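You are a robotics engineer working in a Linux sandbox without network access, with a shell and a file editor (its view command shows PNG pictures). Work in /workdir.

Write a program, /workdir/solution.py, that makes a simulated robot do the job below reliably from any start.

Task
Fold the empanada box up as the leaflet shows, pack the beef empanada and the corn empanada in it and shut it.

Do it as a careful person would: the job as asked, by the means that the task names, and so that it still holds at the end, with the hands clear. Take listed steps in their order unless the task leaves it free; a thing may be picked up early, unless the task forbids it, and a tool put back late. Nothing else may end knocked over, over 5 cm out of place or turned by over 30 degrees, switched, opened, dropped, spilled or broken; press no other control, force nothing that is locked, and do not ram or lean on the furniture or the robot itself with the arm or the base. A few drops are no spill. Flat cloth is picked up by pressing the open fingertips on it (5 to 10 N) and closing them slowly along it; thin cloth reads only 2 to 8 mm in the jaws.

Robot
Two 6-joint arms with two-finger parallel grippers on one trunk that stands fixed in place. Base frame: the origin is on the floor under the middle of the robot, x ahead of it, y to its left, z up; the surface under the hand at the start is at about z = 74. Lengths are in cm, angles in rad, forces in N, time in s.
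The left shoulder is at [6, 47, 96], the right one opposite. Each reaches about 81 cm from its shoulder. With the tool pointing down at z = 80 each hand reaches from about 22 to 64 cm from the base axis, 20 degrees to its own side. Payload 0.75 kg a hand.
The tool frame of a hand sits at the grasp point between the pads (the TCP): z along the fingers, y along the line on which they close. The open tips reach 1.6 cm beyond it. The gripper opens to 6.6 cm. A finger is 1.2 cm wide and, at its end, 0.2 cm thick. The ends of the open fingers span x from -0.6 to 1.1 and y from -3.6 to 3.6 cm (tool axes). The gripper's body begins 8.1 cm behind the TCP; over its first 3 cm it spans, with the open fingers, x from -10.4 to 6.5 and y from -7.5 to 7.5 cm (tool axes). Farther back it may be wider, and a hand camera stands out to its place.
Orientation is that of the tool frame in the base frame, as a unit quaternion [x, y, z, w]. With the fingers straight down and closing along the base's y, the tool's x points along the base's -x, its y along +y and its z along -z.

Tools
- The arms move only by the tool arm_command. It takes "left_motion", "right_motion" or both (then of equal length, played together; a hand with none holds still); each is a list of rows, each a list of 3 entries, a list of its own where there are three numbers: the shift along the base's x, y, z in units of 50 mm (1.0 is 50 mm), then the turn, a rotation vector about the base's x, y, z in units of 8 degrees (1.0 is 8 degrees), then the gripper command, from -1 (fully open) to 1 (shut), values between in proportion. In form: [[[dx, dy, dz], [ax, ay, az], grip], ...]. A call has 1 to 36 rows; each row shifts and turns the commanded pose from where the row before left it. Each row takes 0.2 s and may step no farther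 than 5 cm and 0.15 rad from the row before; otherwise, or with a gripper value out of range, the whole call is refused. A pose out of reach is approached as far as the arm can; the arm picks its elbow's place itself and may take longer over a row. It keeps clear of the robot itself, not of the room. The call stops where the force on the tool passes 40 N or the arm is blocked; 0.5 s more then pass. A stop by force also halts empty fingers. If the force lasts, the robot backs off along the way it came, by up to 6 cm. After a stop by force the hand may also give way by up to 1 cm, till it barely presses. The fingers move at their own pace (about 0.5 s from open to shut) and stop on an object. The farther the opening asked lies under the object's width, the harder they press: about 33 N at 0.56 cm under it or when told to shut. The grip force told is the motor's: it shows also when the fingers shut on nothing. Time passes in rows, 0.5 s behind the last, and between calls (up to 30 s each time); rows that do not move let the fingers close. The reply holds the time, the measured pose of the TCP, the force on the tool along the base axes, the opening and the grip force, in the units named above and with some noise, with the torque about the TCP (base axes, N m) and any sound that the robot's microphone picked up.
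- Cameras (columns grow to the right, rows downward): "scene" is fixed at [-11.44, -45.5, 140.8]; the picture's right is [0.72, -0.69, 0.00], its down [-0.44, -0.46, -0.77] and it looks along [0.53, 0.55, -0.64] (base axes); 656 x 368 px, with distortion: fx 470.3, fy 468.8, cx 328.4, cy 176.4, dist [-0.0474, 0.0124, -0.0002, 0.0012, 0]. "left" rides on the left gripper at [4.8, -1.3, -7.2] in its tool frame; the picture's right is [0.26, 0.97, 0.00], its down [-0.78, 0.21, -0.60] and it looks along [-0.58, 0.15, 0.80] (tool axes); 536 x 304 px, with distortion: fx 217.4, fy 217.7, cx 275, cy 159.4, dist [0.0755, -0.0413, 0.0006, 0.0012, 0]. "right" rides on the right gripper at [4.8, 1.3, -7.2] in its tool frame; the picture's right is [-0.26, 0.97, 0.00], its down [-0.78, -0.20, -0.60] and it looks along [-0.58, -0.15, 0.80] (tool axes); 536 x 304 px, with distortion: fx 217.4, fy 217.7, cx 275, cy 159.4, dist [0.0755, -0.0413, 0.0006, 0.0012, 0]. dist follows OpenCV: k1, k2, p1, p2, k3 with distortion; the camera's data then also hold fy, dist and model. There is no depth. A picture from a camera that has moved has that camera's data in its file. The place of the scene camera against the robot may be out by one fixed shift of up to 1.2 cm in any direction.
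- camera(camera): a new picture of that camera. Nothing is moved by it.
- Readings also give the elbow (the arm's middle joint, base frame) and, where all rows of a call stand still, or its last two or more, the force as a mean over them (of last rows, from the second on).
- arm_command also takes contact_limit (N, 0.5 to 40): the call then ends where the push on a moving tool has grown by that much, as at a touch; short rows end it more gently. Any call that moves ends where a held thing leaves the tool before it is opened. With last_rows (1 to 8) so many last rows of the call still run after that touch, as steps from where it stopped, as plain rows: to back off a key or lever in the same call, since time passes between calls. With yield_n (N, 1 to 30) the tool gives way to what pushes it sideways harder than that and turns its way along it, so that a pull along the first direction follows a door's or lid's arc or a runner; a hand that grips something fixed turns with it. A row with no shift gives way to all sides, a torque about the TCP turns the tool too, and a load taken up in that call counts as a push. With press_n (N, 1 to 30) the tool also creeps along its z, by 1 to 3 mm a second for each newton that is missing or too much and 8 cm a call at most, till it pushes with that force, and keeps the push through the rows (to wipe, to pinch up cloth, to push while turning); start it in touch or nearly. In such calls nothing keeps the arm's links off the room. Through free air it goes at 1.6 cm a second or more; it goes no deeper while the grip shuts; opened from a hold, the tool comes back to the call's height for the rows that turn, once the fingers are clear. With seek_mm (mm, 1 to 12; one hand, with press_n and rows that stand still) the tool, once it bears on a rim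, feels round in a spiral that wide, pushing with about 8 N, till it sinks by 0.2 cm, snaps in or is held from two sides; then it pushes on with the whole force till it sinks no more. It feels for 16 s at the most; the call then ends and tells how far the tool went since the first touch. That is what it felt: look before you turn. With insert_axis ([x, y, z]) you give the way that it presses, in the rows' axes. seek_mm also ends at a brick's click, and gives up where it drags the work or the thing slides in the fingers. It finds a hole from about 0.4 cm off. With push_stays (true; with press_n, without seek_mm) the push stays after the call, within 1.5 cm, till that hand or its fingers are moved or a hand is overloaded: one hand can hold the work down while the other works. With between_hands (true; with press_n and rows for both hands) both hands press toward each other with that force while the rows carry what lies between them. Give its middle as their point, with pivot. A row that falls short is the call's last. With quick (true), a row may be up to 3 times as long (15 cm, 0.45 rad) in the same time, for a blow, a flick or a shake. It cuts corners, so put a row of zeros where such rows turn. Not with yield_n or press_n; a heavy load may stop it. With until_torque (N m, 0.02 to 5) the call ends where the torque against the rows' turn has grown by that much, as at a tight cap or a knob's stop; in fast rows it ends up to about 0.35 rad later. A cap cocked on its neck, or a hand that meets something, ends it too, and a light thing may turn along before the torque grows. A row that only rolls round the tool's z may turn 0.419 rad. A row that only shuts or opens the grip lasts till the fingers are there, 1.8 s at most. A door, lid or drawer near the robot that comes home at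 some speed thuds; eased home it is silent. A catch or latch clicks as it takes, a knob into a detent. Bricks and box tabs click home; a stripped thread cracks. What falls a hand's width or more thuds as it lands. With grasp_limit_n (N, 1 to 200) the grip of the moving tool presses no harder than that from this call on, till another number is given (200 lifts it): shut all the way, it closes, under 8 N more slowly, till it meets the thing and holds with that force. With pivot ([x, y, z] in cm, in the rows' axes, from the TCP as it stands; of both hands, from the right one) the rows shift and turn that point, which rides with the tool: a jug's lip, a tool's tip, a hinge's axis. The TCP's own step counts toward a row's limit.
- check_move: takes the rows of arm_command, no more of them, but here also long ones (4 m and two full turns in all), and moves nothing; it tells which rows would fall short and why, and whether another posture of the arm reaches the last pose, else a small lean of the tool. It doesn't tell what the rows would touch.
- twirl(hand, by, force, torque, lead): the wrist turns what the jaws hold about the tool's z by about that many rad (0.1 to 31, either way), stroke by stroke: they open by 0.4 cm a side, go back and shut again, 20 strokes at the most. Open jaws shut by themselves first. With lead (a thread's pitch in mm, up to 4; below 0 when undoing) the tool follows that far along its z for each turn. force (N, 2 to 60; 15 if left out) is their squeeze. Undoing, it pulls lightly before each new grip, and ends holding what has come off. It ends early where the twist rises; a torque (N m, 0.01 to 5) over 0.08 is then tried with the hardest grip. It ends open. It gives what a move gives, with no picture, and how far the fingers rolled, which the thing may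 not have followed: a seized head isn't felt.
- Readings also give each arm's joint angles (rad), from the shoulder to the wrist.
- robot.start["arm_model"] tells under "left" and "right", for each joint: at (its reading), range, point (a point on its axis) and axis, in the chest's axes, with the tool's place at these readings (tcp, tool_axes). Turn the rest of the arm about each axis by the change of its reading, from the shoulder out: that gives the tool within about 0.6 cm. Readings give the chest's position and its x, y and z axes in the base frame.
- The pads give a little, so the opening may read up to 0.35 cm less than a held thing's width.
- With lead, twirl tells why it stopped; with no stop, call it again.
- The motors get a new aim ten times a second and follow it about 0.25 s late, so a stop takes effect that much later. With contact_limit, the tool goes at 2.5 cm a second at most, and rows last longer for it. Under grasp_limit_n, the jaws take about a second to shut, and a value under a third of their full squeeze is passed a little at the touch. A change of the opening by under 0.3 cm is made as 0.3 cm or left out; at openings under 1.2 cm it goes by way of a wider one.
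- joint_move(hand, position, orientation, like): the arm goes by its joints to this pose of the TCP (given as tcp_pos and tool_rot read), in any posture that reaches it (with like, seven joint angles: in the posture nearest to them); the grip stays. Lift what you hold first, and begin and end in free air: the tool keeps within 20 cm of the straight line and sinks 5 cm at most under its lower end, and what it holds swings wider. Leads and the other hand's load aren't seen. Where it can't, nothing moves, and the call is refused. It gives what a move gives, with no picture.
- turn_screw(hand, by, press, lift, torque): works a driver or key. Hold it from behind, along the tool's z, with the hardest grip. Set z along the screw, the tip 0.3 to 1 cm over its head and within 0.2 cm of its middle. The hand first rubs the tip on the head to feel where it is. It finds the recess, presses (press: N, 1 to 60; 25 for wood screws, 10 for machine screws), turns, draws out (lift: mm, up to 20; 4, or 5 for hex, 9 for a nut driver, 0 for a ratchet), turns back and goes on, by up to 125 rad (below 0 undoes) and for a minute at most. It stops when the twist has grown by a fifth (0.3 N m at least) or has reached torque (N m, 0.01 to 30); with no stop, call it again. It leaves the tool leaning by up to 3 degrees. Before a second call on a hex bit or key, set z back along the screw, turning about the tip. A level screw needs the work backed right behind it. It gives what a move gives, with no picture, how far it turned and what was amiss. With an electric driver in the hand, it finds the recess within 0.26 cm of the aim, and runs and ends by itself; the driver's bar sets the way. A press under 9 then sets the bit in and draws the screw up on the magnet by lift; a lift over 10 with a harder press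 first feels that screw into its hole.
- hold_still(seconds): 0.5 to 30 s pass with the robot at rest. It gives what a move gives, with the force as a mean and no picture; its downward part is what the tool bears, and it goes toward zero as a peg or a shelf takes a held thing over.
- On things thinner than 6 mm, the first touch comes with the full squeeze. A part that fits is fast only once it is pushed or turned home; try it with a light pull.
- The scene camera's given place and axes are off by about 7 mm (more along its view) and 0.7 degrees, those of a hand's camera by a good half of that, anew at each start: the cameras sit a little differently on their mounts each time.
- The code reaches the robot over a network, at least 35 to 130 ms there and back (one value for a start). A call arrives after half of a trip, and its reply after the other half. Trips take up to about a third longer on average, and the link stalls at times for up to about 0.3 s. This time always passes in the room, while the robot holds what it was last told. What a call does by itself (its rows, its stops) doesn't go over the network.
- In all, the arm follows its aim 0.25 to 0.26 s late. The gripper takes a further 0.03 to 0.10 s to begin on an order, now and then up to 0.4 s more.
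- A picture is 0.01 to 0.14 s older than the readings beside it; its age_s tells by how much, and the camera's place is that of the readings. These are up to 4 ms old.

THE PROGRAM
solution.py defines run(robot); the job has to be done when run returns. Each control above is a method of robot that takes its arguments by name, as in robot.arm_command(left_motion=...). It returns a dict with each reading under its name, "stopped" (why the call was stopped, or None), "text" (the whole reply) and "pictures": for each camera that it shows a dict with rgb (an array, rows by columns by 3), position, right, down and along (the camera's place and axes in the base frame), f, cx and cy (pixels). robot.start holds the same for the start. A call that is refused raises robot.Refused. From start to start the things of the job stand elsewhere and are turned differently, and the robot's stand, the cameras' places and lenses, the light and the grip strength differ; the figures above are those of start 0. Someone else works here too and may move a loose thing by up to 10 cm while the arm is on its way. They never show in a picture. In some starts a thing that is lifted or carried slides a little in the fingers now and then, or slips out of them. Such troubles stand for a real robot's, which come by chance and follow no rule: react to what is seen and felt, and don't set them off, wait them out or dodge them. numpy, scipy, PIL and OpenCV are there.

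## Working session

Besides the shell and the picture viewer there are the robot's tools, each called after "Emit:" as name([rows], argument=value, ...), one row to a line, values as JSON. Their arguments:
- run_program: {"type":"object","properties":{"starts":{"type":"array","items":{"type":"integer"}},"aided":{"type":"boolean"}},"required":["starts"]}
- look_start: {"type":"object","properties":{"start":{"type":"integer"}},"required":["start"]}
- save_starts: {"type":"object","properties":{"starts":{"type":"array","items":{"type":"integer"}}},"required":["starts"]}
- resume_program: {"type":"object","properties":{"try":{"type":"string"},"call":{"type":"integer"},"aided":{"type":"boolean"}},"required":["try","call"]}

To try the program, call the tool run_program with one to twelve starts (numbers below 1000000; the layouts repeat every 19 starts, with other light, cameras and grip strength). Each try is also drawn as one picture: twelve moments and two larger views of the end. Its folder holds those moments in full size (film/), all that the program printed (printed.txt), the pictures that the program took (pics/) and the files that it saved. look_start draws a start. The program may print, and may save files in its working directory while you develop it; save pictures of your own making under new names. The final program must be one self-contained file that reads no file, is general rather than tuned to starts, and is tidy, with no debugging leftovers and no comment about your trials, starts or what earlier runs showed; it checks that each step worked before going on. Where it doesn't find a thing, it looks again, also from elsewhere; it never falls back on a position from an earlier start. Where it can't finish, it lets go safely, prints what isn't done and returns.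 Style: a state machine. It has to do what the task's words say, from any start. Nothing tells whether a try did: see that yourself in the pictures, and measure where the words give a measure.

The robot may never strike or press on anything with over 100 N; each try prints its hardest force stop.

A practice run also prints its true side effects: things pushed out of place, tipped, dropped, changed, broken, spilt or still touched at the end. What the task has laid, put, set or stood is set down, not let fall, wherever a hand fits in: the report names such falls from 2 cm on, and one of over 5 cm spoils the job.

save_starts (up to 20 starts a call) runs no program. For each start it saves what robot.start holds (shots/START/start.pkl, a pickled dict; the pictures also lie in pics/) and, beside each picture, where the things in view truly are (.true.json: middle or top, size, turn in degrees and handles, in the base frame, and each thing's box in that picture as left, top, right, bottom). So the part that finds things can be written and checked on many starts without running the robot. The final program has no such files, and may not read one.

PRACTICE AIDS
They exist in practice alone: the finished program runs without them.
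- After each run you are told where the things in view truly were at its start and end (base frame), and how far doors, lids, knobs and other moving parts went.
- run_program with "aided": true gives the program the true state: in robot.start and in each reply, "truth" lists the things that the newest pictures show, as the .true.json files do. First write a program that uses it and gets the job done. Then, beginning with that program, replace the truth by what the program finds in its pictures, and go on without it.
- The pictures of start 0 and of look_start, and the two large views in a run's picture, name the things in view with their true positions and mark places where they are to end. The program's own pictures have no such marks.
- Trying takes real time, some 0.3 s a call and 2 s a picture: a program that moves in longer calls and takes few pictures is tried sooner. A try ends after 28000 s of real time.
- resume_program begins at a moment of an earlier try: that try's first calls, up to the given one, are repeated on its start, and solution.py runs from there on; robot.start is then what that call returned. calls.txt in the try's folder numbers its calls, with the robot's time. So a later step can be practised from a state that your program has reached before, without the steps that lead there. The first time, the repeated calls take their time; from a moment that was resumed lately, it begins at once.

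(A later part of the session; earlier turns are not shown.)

```bash
cd /workdir && ls && wc -l src/*.py *.py
```

```text
__pycache__
ctl.py
dev.py
devtools.py
exp.py
geo0.py
id1.py
id2.py
id3.py
kin.py
ll
mock.py
mont.py
offl.py
pics
runs
shots
solution.py
src
start0
t1.py
t10.py
t11.py
t12.py
t13.py
t2.py
t3.py
t4.py
t5.py
t6.py
t7.py
t8.py
t9.py
v
vis.py
vis0.py
   234 src/a_geom.py
   314 src/b_vision.py
   246 src/c_motion.py
    91 src/d_room.py
   109 src/e_plan.py
   380 src/f_steps.py
   222 src/g_look.py
   123 src/h_move.py
   109 ctl.py
    76 dev.py
    91 devtools.py
    55 exp.py
    20 geo0.py
    15 id1.py
    19 id2.py
    10 id3.py
    30 kin.py
    41 mock.py
    13 mont.py
     8 offl.py
     6 solution.py
    24 t1.py
    19 t10.py
    16 t11.py
    22 t12.py
     8 t13.py
    17 t2.py
    15 t3.py
    27 t4.py
    21 t5.py
    15 t6.py
    58 t7.py
    18 t8.py
    13 t9.py
   145 vis.py
    20 vis0.py
  2650 total
```

```bash
cd /workdir && cat src/a_geom.py src/c_motion.py
```

```text
import copy
import re

import cv2
import numpy as np
from scipy.sparse import coo_matrix
from scipy.sparse.csgraph import dijkstra
from scipy.spatial import cKDTree
from scipy.spatial.distance import cdist
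from scipy.spatial.transform import Rotation

# ---------------------------------------------------------------- geometry (cm, rad, N)

TABLE = 74.0
rad, deg, norm = np.radians, np.degrees, np.linalg.norm


def vec(*values):
    return np.array(values[0] if len(values) == 1 else values, float)


EX, EY, UP = np.eye(3)
ZERO = np.zeros(3)


def turn(rotvec):
    return Rotation.from_rotvec(rotvec).as_matrix()


def rotvec(matrix):
    return Rotation.from_matrix(matrix).as_rotvec()


def turn_z(angle):
    return turn(np.multiply.outer(angle, UP))


def turn_y(angle):
    return turn(np.multiply.outer(angle, EY))


def wrap(angle):
    return (angle + np.pi) % (2 * np.pi) - np.pi


def unit(v):
    return v / (norm(v, axis=-1, keepdims=True) + 1e-12)


def apply(matrices, vectors):
    return np.einsum('...ij,...j->...i', matrices, vectors)


def tool_axes(along, closing):
    """Tool orientation with the fingers along `along`, closing as near to `closing` as can be."""
    z = unit(vec(along))
    y = unit(closing - z * np.dot(closing, z))
    return np.column_stack([np.cross(y, z), y, z])


def leaning(toward, degrees):
    """Direction of fingers that point down and, by so many degrees, toward a level direction."""
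    return np.sin(rad(degrees)) * unit(vec(toward)) - np.cos(rad(degrees)) * UP


# ---------------------------------------------------------------- the arms

SIGN = {'left': -1.0, 'right': 1.0}
UPPER_ARM, FOREARM, HAND_LENGTH, ELBOW_BEND = 30.586, 30.0, 19.98, 0.1962
JOINT_LOW = vec(-3.0, -1.75, 0.1, -2.9, 0.2, -2.98)
JOINT_HIGH = vec(3.0, 1.19, 3.0, 2.9, 2.15, 2.98)
JOINT_STIFFNESS = vec(50, 265, 227, 78, 37, 10.4)
OPEN = 6.6
TIP = vec(0.35, 0, 1.78)


def finger(side, gap=OPEN):
    """The end of one finger's inner face in the tool frame."""
    return TIP + side * gap / 2 * EY


def shoulder(hand):
    return vec(6.01, -47 * SIGN[hand], 96.0)


def linkage(hand, q):
    """Tool position and orientation, and a point and the direction of each joint's axis."""
    s, base = SIGN[hand], shoulder(hand)
    waist = turn_z(s * q[0])
    elbow = base + waist @ turn_y(q[1] + ELBOW_BEND)[:, 2] * UPPER_ARM
    forearm = waist @ turn_y(q[1] + q[2])
    wrist = elbow + forearm[:, 2] * FOREARM
    rolled = forearm @ turn_z(s * q[3])
    tool = rolled @ turn_y(q[4]) @ turn_z(s * q[5])
    points = vec(base, base, elbow, wrist, wrist, wrist)
    axes = vec(s * UP, waist[:, 1], waist[:, 1], s * forearm[:, 2], rolled[:, 1], s * tool[:, 2])
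    return wrist + tool[:, 2] * HAND_LENGTH, tool, points, axes


def inverse(hand, p, R):
    """Joint angles for tool poses (any number of them); NaN where the wrist is out of reach."""
    s = SIGN[hand]
    w = p - R[..., 2] * HAND_LENGTH - shoulder(hand)
    heading, level = np.arctan2(w[..., 1], w[..., 0]), np.hypot(w[..., 0], w[..., 1])
    span, slope = np.hypot(level, w[..., 2]), np.arctan2(level, w[..., 2])
    with np.errstate(invalid='ignore'):
        upper = slope - np.arccos((UPPER_ARM**2 + span**2 - FOREARM**2) / (2 * UPPER_ARM * span))
        fore = slope + np.arccos((FOREARM**2 + span**2 - UPPER_ARM**2) / (2 * FOREARM * span))
    c, n = np.cos(heading)[..., None], np.sin(heading)[..., None]
    outward, across = c * R[..., 0, :] + n * R[..., 1, :], c * R[..., 1, :] - n * R[..., 0, :]
    c, n = np.cos(fore)[..., None], np.sin(fore)[..., None]
    normal, along = c * outward - n * R[..., 2, :], n * outward + c * R[..., 2, :]
    return np.stack([s * heading, upper - ELBOW_BEND, fore - upper + ELBOW_BEND,
                     s * np.arctan2(across[..., 2], normal[..., 2]),
                     np.arccos(np.clip(along[..., 2], -1, 1)),
                     s * np.arctan2(along[..., 1], -along[..., 0])], -1)


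def joint_margin(q):
    return np.nan_to_num(np.minimum(q - JOINT_LOW, JOINT_HIGH - q), nan=-1).min(-1)


def gravity_torques(hand, q):
    _, tool, points, axes = linkage(hand, q)
    base, elbow, wrist = points[0], points[2], points[3]
    masses = ((0.79, base + 0.7 * (elbow - base), 2), (0.73, elbow + 0.6 * (wrist - elbow), 3),
              (0.85, wrist + 7.5 * tool[:, 2], 6))
    torques = np.zeros(6)
    for mass, centre, n in masses:
        torques[:n] += mass * 0.0981 * (np.cross(centre - points[:n], -UP) * axes[:n]).sum(1)
    return torques


# ---------------------------------------------------------------- the box
# Box frame: origin on the table under the floor's middle, y from the front wall to the lid.
# Panels that come in pairs end in '+' or '-', by the sign of their x.

HALF = 0.15


def both_halves(half):
    return half + [(-x, y) for x, y in half[::-1]]


def blank_panels():
    """Each panel's parent, a point of its hinge, the way out from the hinge, and its flat outline."""
    panels = {
        'floor': (None, (0, 0), (0, 0), both_halves([(8.15, -7.65), (8.15, 7.65)])),
        'front': ('floor', (0, -7.65), (0, -1), both_halves([(8.15, -12.15), (8.15, -7.65)])),
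        'top': ('front', (0, -12.15), (0, -1), both_halves([(7.8, -12.85), (7.8, -12.15)])),
        'inner': ('top', (0, -12.85), (0, -1), both_halves([(7.53, -17.17), (7.8, -12.85)])),
        'back': ('floor', (0, 7.65), (0, 1), both_halves([(8.15, 7.65), (8.15, 12.15)])),
        'lid': ('back', (0, 12.15), (0, 1), both_halves([(7.72, 12.15), (7.72, 26.45)])),
        'flap': ('lid', (0, 26.45), (0, 1), both_halves([(7.12, 26.45), (5.97, 30.03)]))}
    for s, end in ((1, '+'), (-1, '-')):
        pairs = {
            'side': ('floor', (8.15, 0), (1, 0), [(8.15, -7.32), (12.62, -7.32), (12.62, 7.32), (8.15, 7.32)]),
            'front ear': ('side' + end, (10.4, -7.32), (0, -1),
                          [(8.35, -7.32), (8.35, -13.14), (11.4, -13.14), (12.4, -11.3), (12.4, -7.32)]),
            'back ear': ('side' + end, (10.4, 7.32), (0, 1),
                         [(8.35, 7.32), (12.45, 7.32), (12.45, 10.5), (11.4, 12.4), (8.35, 12.4)]),
            'wing': ('lid', (7.72, 20.5), (1, 0), [(7.72, 12.58), (9.45, 13.65), (10.55, 15.15),
                                                   (11.37, 16.75), (11.37, 24.25), (7.72, 25.75)])}
        for name, (parent, hinge, out, outline) in pairs.items():
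            panels[name + end] = (parent, (s * hinge[0], hinge[1]), (s * out[0], out[1]),
                                  [(s * x, y) for x, y in outline[::s]])
    return panels


PANELS = blank_panels()
NAMES = list(PANELS)
INDEX = {name: i for i, name in enumerate(NAMES)}
COUNT = len(NAMES)
PARENT = [INDEX.get(PANELS[name][0], -1) for name in NAMES]
HINGE = vec([[*PANELS[name][1], HALF] for name in NAMES])
OUT = vec([[*PANELS[name][2], 0] for name in NAMES])
AXIS = np.cross(OUT, UP)
OUTLINE = [vec(PANELS[name][3]) for name in NAMES]
WIDTH = vec([((OUTLINE[i] - HINGE[i, :2]) @ OUT[i, :2]).max() for i in range(COUNT)])


def ancestors(i):
    return [i] + ancestors(PARENT[i]) if i > 0 else []


MOVED_BY = np.array([[j in ancestors(i) for j in range(COUNT)] for i in range(COUNT)])


def panel_frames(angles):
    """Each panel's turn and shift from its flat place, in the box frame."""
    R, t = turn(AXIS * angles[:, None]), np.zeros((COUNT, 3))
    for i in range(1, COUNT):
        k = PARENT[i]
        R[i] = R[k] @ R[i]
        t[i] = R[k] @ HINGE[i] + t[k] - R[i] @ HINGE[i]
    return R, t


def beyond_outline(outline, xy):
    """How far points lie outside a convex, anticlockwise outline (negative inside)."""
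    edges = np.roll(outline, -1, 0) - outline
    normals = unit(np.column_stack([edges[:, 1], -edges[:, 0]]))
    return (xy @ normals.T - (outline * normals).sum(1)).max(-1)


def first_panel(frames, eye, rays, skip=None):
    """The first panel that each ray meets (-1 for none), and how far along the ray."""
    nearest, panel = np.full(len(rays), np.inf), np.full(len(rays), -1)
    for i, (R, t) in enumerate(zip(*frames)):
        origin, d = (eye - t) @ R, rays @ R
        s = (HALF - origin[2]) / np.where(np.abs(d[:, 2]) < 1e-9, 1e-9, d[:, 2])
        hit = (s > 0) & (s < nearest) & (beyond_outline(OUTLINE[i], origin[:2] + s[:, None] * d[:, :2]) < 0)
        if skip is not None:
            hit &= skip != i
        nearest[hit], panel[hit] = s[hit], i
    return panel, nearest


def edge_samples(spacing=0.55):
    """Points along all panel edges: panel, hinge there (-1 on a cut edge), place, direction, way out."""
    rows = []
    for i, outline in enumerate(OUTLINE):
        joined = [j for j in range(COUNT) if i == PARENT[j] or j == PARENT[i]]
        for a, b in zip(outline, np.roll(outline, -1, 0)):
            along, n = unit(b - a), max(1, int(norm(b - a) / spacing))
            out = vec(along[1], -along[0])
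            for p in a + np.outer((np.arange(n) + 0.5) / n, b - a):
                hinges = [max(i, j) for j in joined if beyond_outline(OUTLINE[j], p + 0.05 * out) < 0]
                rows.append((i, hinges[0] if hinges else -1, *p, HALF, *along, 0, *out, 0))
    rows = vec(rows)
    return rows[:, 0].astype(int), rows[:, 1].astype(int), rows[:, 2:5], rows[:, 5:8], rows[:, 8:11]


EDGE_PANEL, EDGE_HINGE, EDGE_POINT, EDGE_ALONG, EDGE_OUT = edge_samples()


# ---------------------------------------------------------------- moving

class Trouble(Exception):
    """A step did not go as it should."""


class Path:
    """True tool poses, one per row, each with a jaw gap and the force that the tool is to exert."""

    def __init__(self, arm, origin=ZERO, axes=np.eye(3)):
        self.arm, self.origin, self.axes, self.keys = arm, origin, axes, []
        p, R = arm.aim()
        self.p, self.R = (p - origin) @ axes, axes.T @ R
        self.gap, self.push, self.pivot = arm.gap, arm.push @ axes, arm.pivot

    def put(self, point, R, pivot=None, gap=None, push=None):
        """One row that puts `pivot` (tool frame), where the push acts, at `point`."""
        self.pivot = self.pivot if pivot is None else pivot
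        self.gap = self.gap if gap is None else gap
        self.push = self.push if push is None else vec(push)
        self.p, self.R = point - R @ self.pivot, R
        self.keys.append((self.origin + self.axes @ self.p, self.axes @ R, self.gap,
                          self.axes @ self.push, self.pivot))
        return self

    def to(self, point=None, R=None, pivot=None, gap=None, push=None, step=2.5, twist=0.1, rows=1):
        """A straight line of the pivot, with an even turn and an even change of the push."""
        pivot = self.pivot if pivot is None else pivot
        start, axes, force = self.p + self.R @ pivot, self.R, self.push
        shift = ZERO if point is None else point - start
        rotation = ZERO if R is None else rotvec(R @ axes.T)
        more = ZERO if push is None else vec(push) - force
        rows = int(np.ceil(max(rows, norm(shift) / step, norm(rotation) / twist)))
        for share in np.arange(1, rows + 1) / rows:
            self.put(start + share * shift, turn(share * rotation) @ axes, pivot, gap, force + share * more)
        return self

    def by(self, shift, **options):
        return self.to(self.p + self.R @ self.pivot + shift, **options)


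class Arm:
    """Turns true poses into rows, making up for the joints' friction, sag and softness."""

    def __init__(self, hand, belief):
        self.hand, self.belief = hand, belief
        self.gap, self.push, self.pivot, self.mounted = OPEN, ZERO, TIP, False

    def read(self, reply):
        self.read_p = vec(reply[self.hand + '_tcp_pos'])
        self.read_R = Rotation.from_quat(reply[self.hand + '_tool_rot']).as_matrix()
        self.q = inverse(self.hand, self.read_p, self.read_R)
        listed = np.delete(vec(reply[self.hand + '_joint angles']), 2)
        if not np.abs(self.q - listed).max() < 0.02:
            self.q = listed
        self.opening = reply[self.hand + '_opening']

    def pose(self):
        return self.belief.tool(self.hand, self.q)

    def point(self, pivot=TIP):
        p, R = self.pose()
        return p + R @ pivot

    def holds_card(self):
        return 0.08 < self.opening < 0.5

    def aim(self):
        return self.belief.tool(self.hand, self.aim_q)

    def lag(self, q):
        """How far the joints sag, and how far friction holds them back."""
        weight = gravity_torques(self.hand, q)
        return (-weight * vec(0, 0.0029, 0.0024, 0.013, 0.027, 0),
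                vec(0.0045, 0.003 + 0.0013 * abs(weight[1]), 0.0075, 0.0025, 0.0018, 0.004))

    def settle(self, commanded=None):
        """Aim at where the arm now is; `commanded` is the pose that the robot holds, if that has changed."""
        self.commanded = self.commanded if commanded is None else commanded
        self.aim_q, self.push = self.q, ZERO
        sag, band = self.lag(self.q)
        lead = np.nan_to_num(inverse(self.hand, *self.commanded) - self.q) - sag
        self.friction = np.clip(lead / band, -1, 1)
        self.rest = lead - band * self.friction

    def row(self, p, R, gap, push, pivot):
        """Shift and turn of the commanded pose that bring the tool to this true pose with this push."""
        self.key = p, R, gap, push, pivot
        q = self.belief.joints(self.hand, p, R)
        moved = q - self.aim_q
        self.friction = np.clip(self.friction + moved / 0.001, -1, 1)
        self.rest = self.rest * np.exp(-np.abs(moved) / 0.02)
        sag, band = self.lag(q)
        p, R, points, axes = linkage(self.hand, q)
        torques = np.cross(axes, p + R @ pivot - points) @ push / 100
        p, R = linkage(self.hand, q + sag + band * self.friction + self.rest + torques / JOINT_STIFFNESS)[:2]
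        shift, rotation = p - self.commanded[0], rotvec(R @ self.commanded[1].T)
        self.commanded, self.aim_q, self.gap, self.push, self.pivot = (p, R), q, gap, push, pivot
        return shift, rotation, 1 - 2 * gap / OPEN


class Rig:
    """The robot's two arms and three cameras."""

    def __init__(self, robot):
        self.robot, self.belief, self.room = robot, Belief(), Room()
        self.arms = {hand: Arm(hand, self.belief) for hand in SIGN}
        self.left, self.right = self.arms['left'], self.arms['right']
        self.read(robot.start)
        for arm in self.arms.values():
            arm.settle((arm.read_p, arm.read_R))

    def read(self, reply):
        self.reply = reply
        for arm in self.arms.values():
            arm.read(reply)

    def view(self, camera, picture=None):
        view = View(picture or self.robot.camera(camera=camera)['pictures'][camera])
        view.camera = camera
        if camera in self.arms:
            arm = self.arms[camera]
            view.joints, view.mount = arm.q, (arm.read_R.T @ view.R, (view.t - arm.read_p) @ arm.read_R)
        self.hide_hands(view)
        return view

    def hide_hands(self, view):
        """Blank out the parts of a view that show the robot's hands."""
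        R, t = self.belief.camera(view)
        mask = np.zeros(view.light.shape, np.uint8)
        for arm in self.arms.values():
            p, axes = arm.pose()
            if arm.hand == view.camera:
                for side in (1, -1):
                    corners = (FINGER_HULL + arm.opening / 2 * EY) * [1, side, 1]
                    pixels = view.project(p + corners @ axes.T, R, t)[0]
                    cv2.fillConvexPoly(mask, cv2.convexHull(pixels.round().astype(np.int32)), 1)
            else:
                pixels, depth = view.project(hand_balls(p, axes, arm.opening), R, t)
                for pixel, distance, radius in zip(pixels, depth, RADII):
                    if distance > 2 * radius:
                        cv2.circle(mask, pixel.round().astype(int).tolist(), int(view.focal[0] * radius / distance), 1, -1)
        view.blank_out(mask)

    def path(self, arm):
        """A new path for this arm, in the box frame."""
        return Path(arm, *on_table(self.belief.pose))

    def on_box(self, point):
        origin, axes = on_table(self.belief.pose)
        return (point - origin) @ axes

    def play(self, *paths, holding=False, **options):
        """Play paths together; raises Trouble where one is out of reach or is cut short.

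        Card that leaves the fingers ends the paths only if a hand was meant to be `holding` it.
        """
        length = max(len(path.keys) for path in paths)
        keys = {path.arm: path.keys + path.keys[-1:] * (length - len(path.keys)) for path in paths}
        for arm, own in keys.items():
            q = self.belief.joints(arm.hand, *(vec([key[k] for key in own]) for k in (0, 1)), sag=False)
            if joint_margin(q).min() < -0.03:
                raise Trouble(f'out of the {arm.hand} arm\'s reach')
        for _ in range(6):
            pressing = {arm: arm.key for arm in self.arms.values() if arm not in keys and arm.push.any()}
            done = self.send(keys, options)
            if done is None:
                return
            for arm in self.arms.values() if self.reply['stopped'] else keys:
                arm.settle((arm.read_p, arm.read_R))
            if holding or 'left the tool' not in (self.reply['stopped'] or ''):
                break
            keys, length = {arm: own[done:] for arm, own in keys.items()}, length - done
            keys.update({arm: [key] * length for arm, key in pressing.items()})
        raise Trouble(self.reply['stopped'] or 'a move fell short')

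    def send(self, keys, options):
        """Command the arms through these keys; None if all went well, else how many were done."""
        rows, numbers = {arm.hand + '_motion': [] for arm in keys}, []
        for number, moment in enumerate(zip(*keys.values())):
            steps = [arm.row(*key) for arm, key in zip(keys, moment)]
            parts = 1 + int(max(max(norm(shift) / 4.8, norm(rotation) / 0.143) for shift, rotation, _ in steps))
            numbers += [number] * parts
            for motion, (shift, rotation, grip) in zip(rows.values(), steps):
                motion += [[(shift / 5 / parts).tolist(), (deg(rotation) / 8 / parts).tolist(), float(grip)]] * parts
        for first in range(0, len(numbers), 36):
            self.read(self.robot.arm_command(**{k: v[first:first + 36] for k, v in rows.items()}, **options))
            if self.reply['stopped'] or 'out of reach' in self.reply['text']:
                row = re.search(r'row (\d+)', self.reply['stopped'] or '')
                return numbers[min(first + (int(row[1]) - 1 if row else 35), len(numbers) - 1)]
        return None

    def wait(self, seconds):
        self.read(self.robot.hold_still(seconds=seconds))

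    def jump(self, arm, q):
        """A move by the joints through free air, which also fixes the commanded pose."""
        p, R = linkage(arm.hand, q)[:2]
        self.read(self.robot.joint_move(hand=arm.hand, position=p.tolist(), like=np.insert(q, 2, 0).tolist(),
                                        orientation=Rotation.from_matrix(R).as_quat().tolist()))
        arm.settle((p, R))

    def leeway(self, arm, joints, gap):
        """The least gap between a hand at these joint angles and the table, the box, the room or the other arm."""
        other = self.arms[OTHER[arm.hand]]
        balls = vec([hand_balls(*self.belief.tool(arm.hand, q), gap) for q in joints])
        gaps = np.minimum(self.room.clearance(balls), balls[..., 2] - TABLE)
        if self.belief.has_box:
            gaps = np.minimum(gaps, cKDTree(standing_points(self.belief.angles)).query(self.on_box(balls))[0])
        balls = np.concatenate([balls, [forearm_balls(arm.hand, q) for q in joints]], 1)
        others = np.concatenate([hand_balls(*other.pose(), other.gap), forearm_balls(other.hand, other.q)])
        radii = np.concatenate([RADII, [3.3] * 4])
        return min((gaps - RADII).min(), apart(balls, radii, others[None], radii).min())

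    def travel(self, arm, p, R, gap=OPEN, pivot=TIP):
        """Through free air to a tool pose in the base frame, by the lowest way that keeps clear."""
        (p0, R0), best = arm.aim(), None
        for rise, drop in ((0, 0), (3, 3), (0, 8), (8, 0), (8, 8), (14, 14), (20, 20)):
            level = max(p0[2] + rise, p[2] + drop)
            stops = vec([arm.aim_q, self.belief.joints(arm.hand, vec(*p0[:2], level if rise else p0[2]), R0),
                         self.belief.joints(arm.hand, vec(*p[:2], level if drop else p[2]), R),
                         self.belief.joints(arm.hand, p, R)])
            if joint_margin(stops[1:]).min() < -0.03:
                continue
            joints = np.concatenate([np.linspace(a, b, 2 + int(np.abs((b - a) * [18, 18, 14, 9, 9, 8]).max()))[1:]
                                     for a, b in zip(stops, stops[1:]) if np.abs(b - a).max() > 0.02]
                                    + [stops[-1:]])
            leeway = min(self.leeway(arm, joints, max(gap, arm.gap)), 2.5)
            if best is None or leeway > best[0] + 0.3:
                best = leeway, joints
            if leeway >= 2.2:
                break
        if best is None or best[0] < 0:
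            raise Trouble(f'no free way for the {arm.hand} hand')
        path = Path(arm)
        for q in best[1]:
            there, axes = self.belief.tool(arm.hand, q)
            path.put(there + axes @ pivot, axes, pivot, gap, ZERO)
        self.play(path)

    def approach(self, arm, point, R, pivot, gap):
        """Travel till `pivot` is at a point of the box frame."""
        origin, axes = on_table(self.belief.pose)
        self.travel(arm, origin + axes @ (point - R @ pivot), axes @ R, gap, pivot)
```

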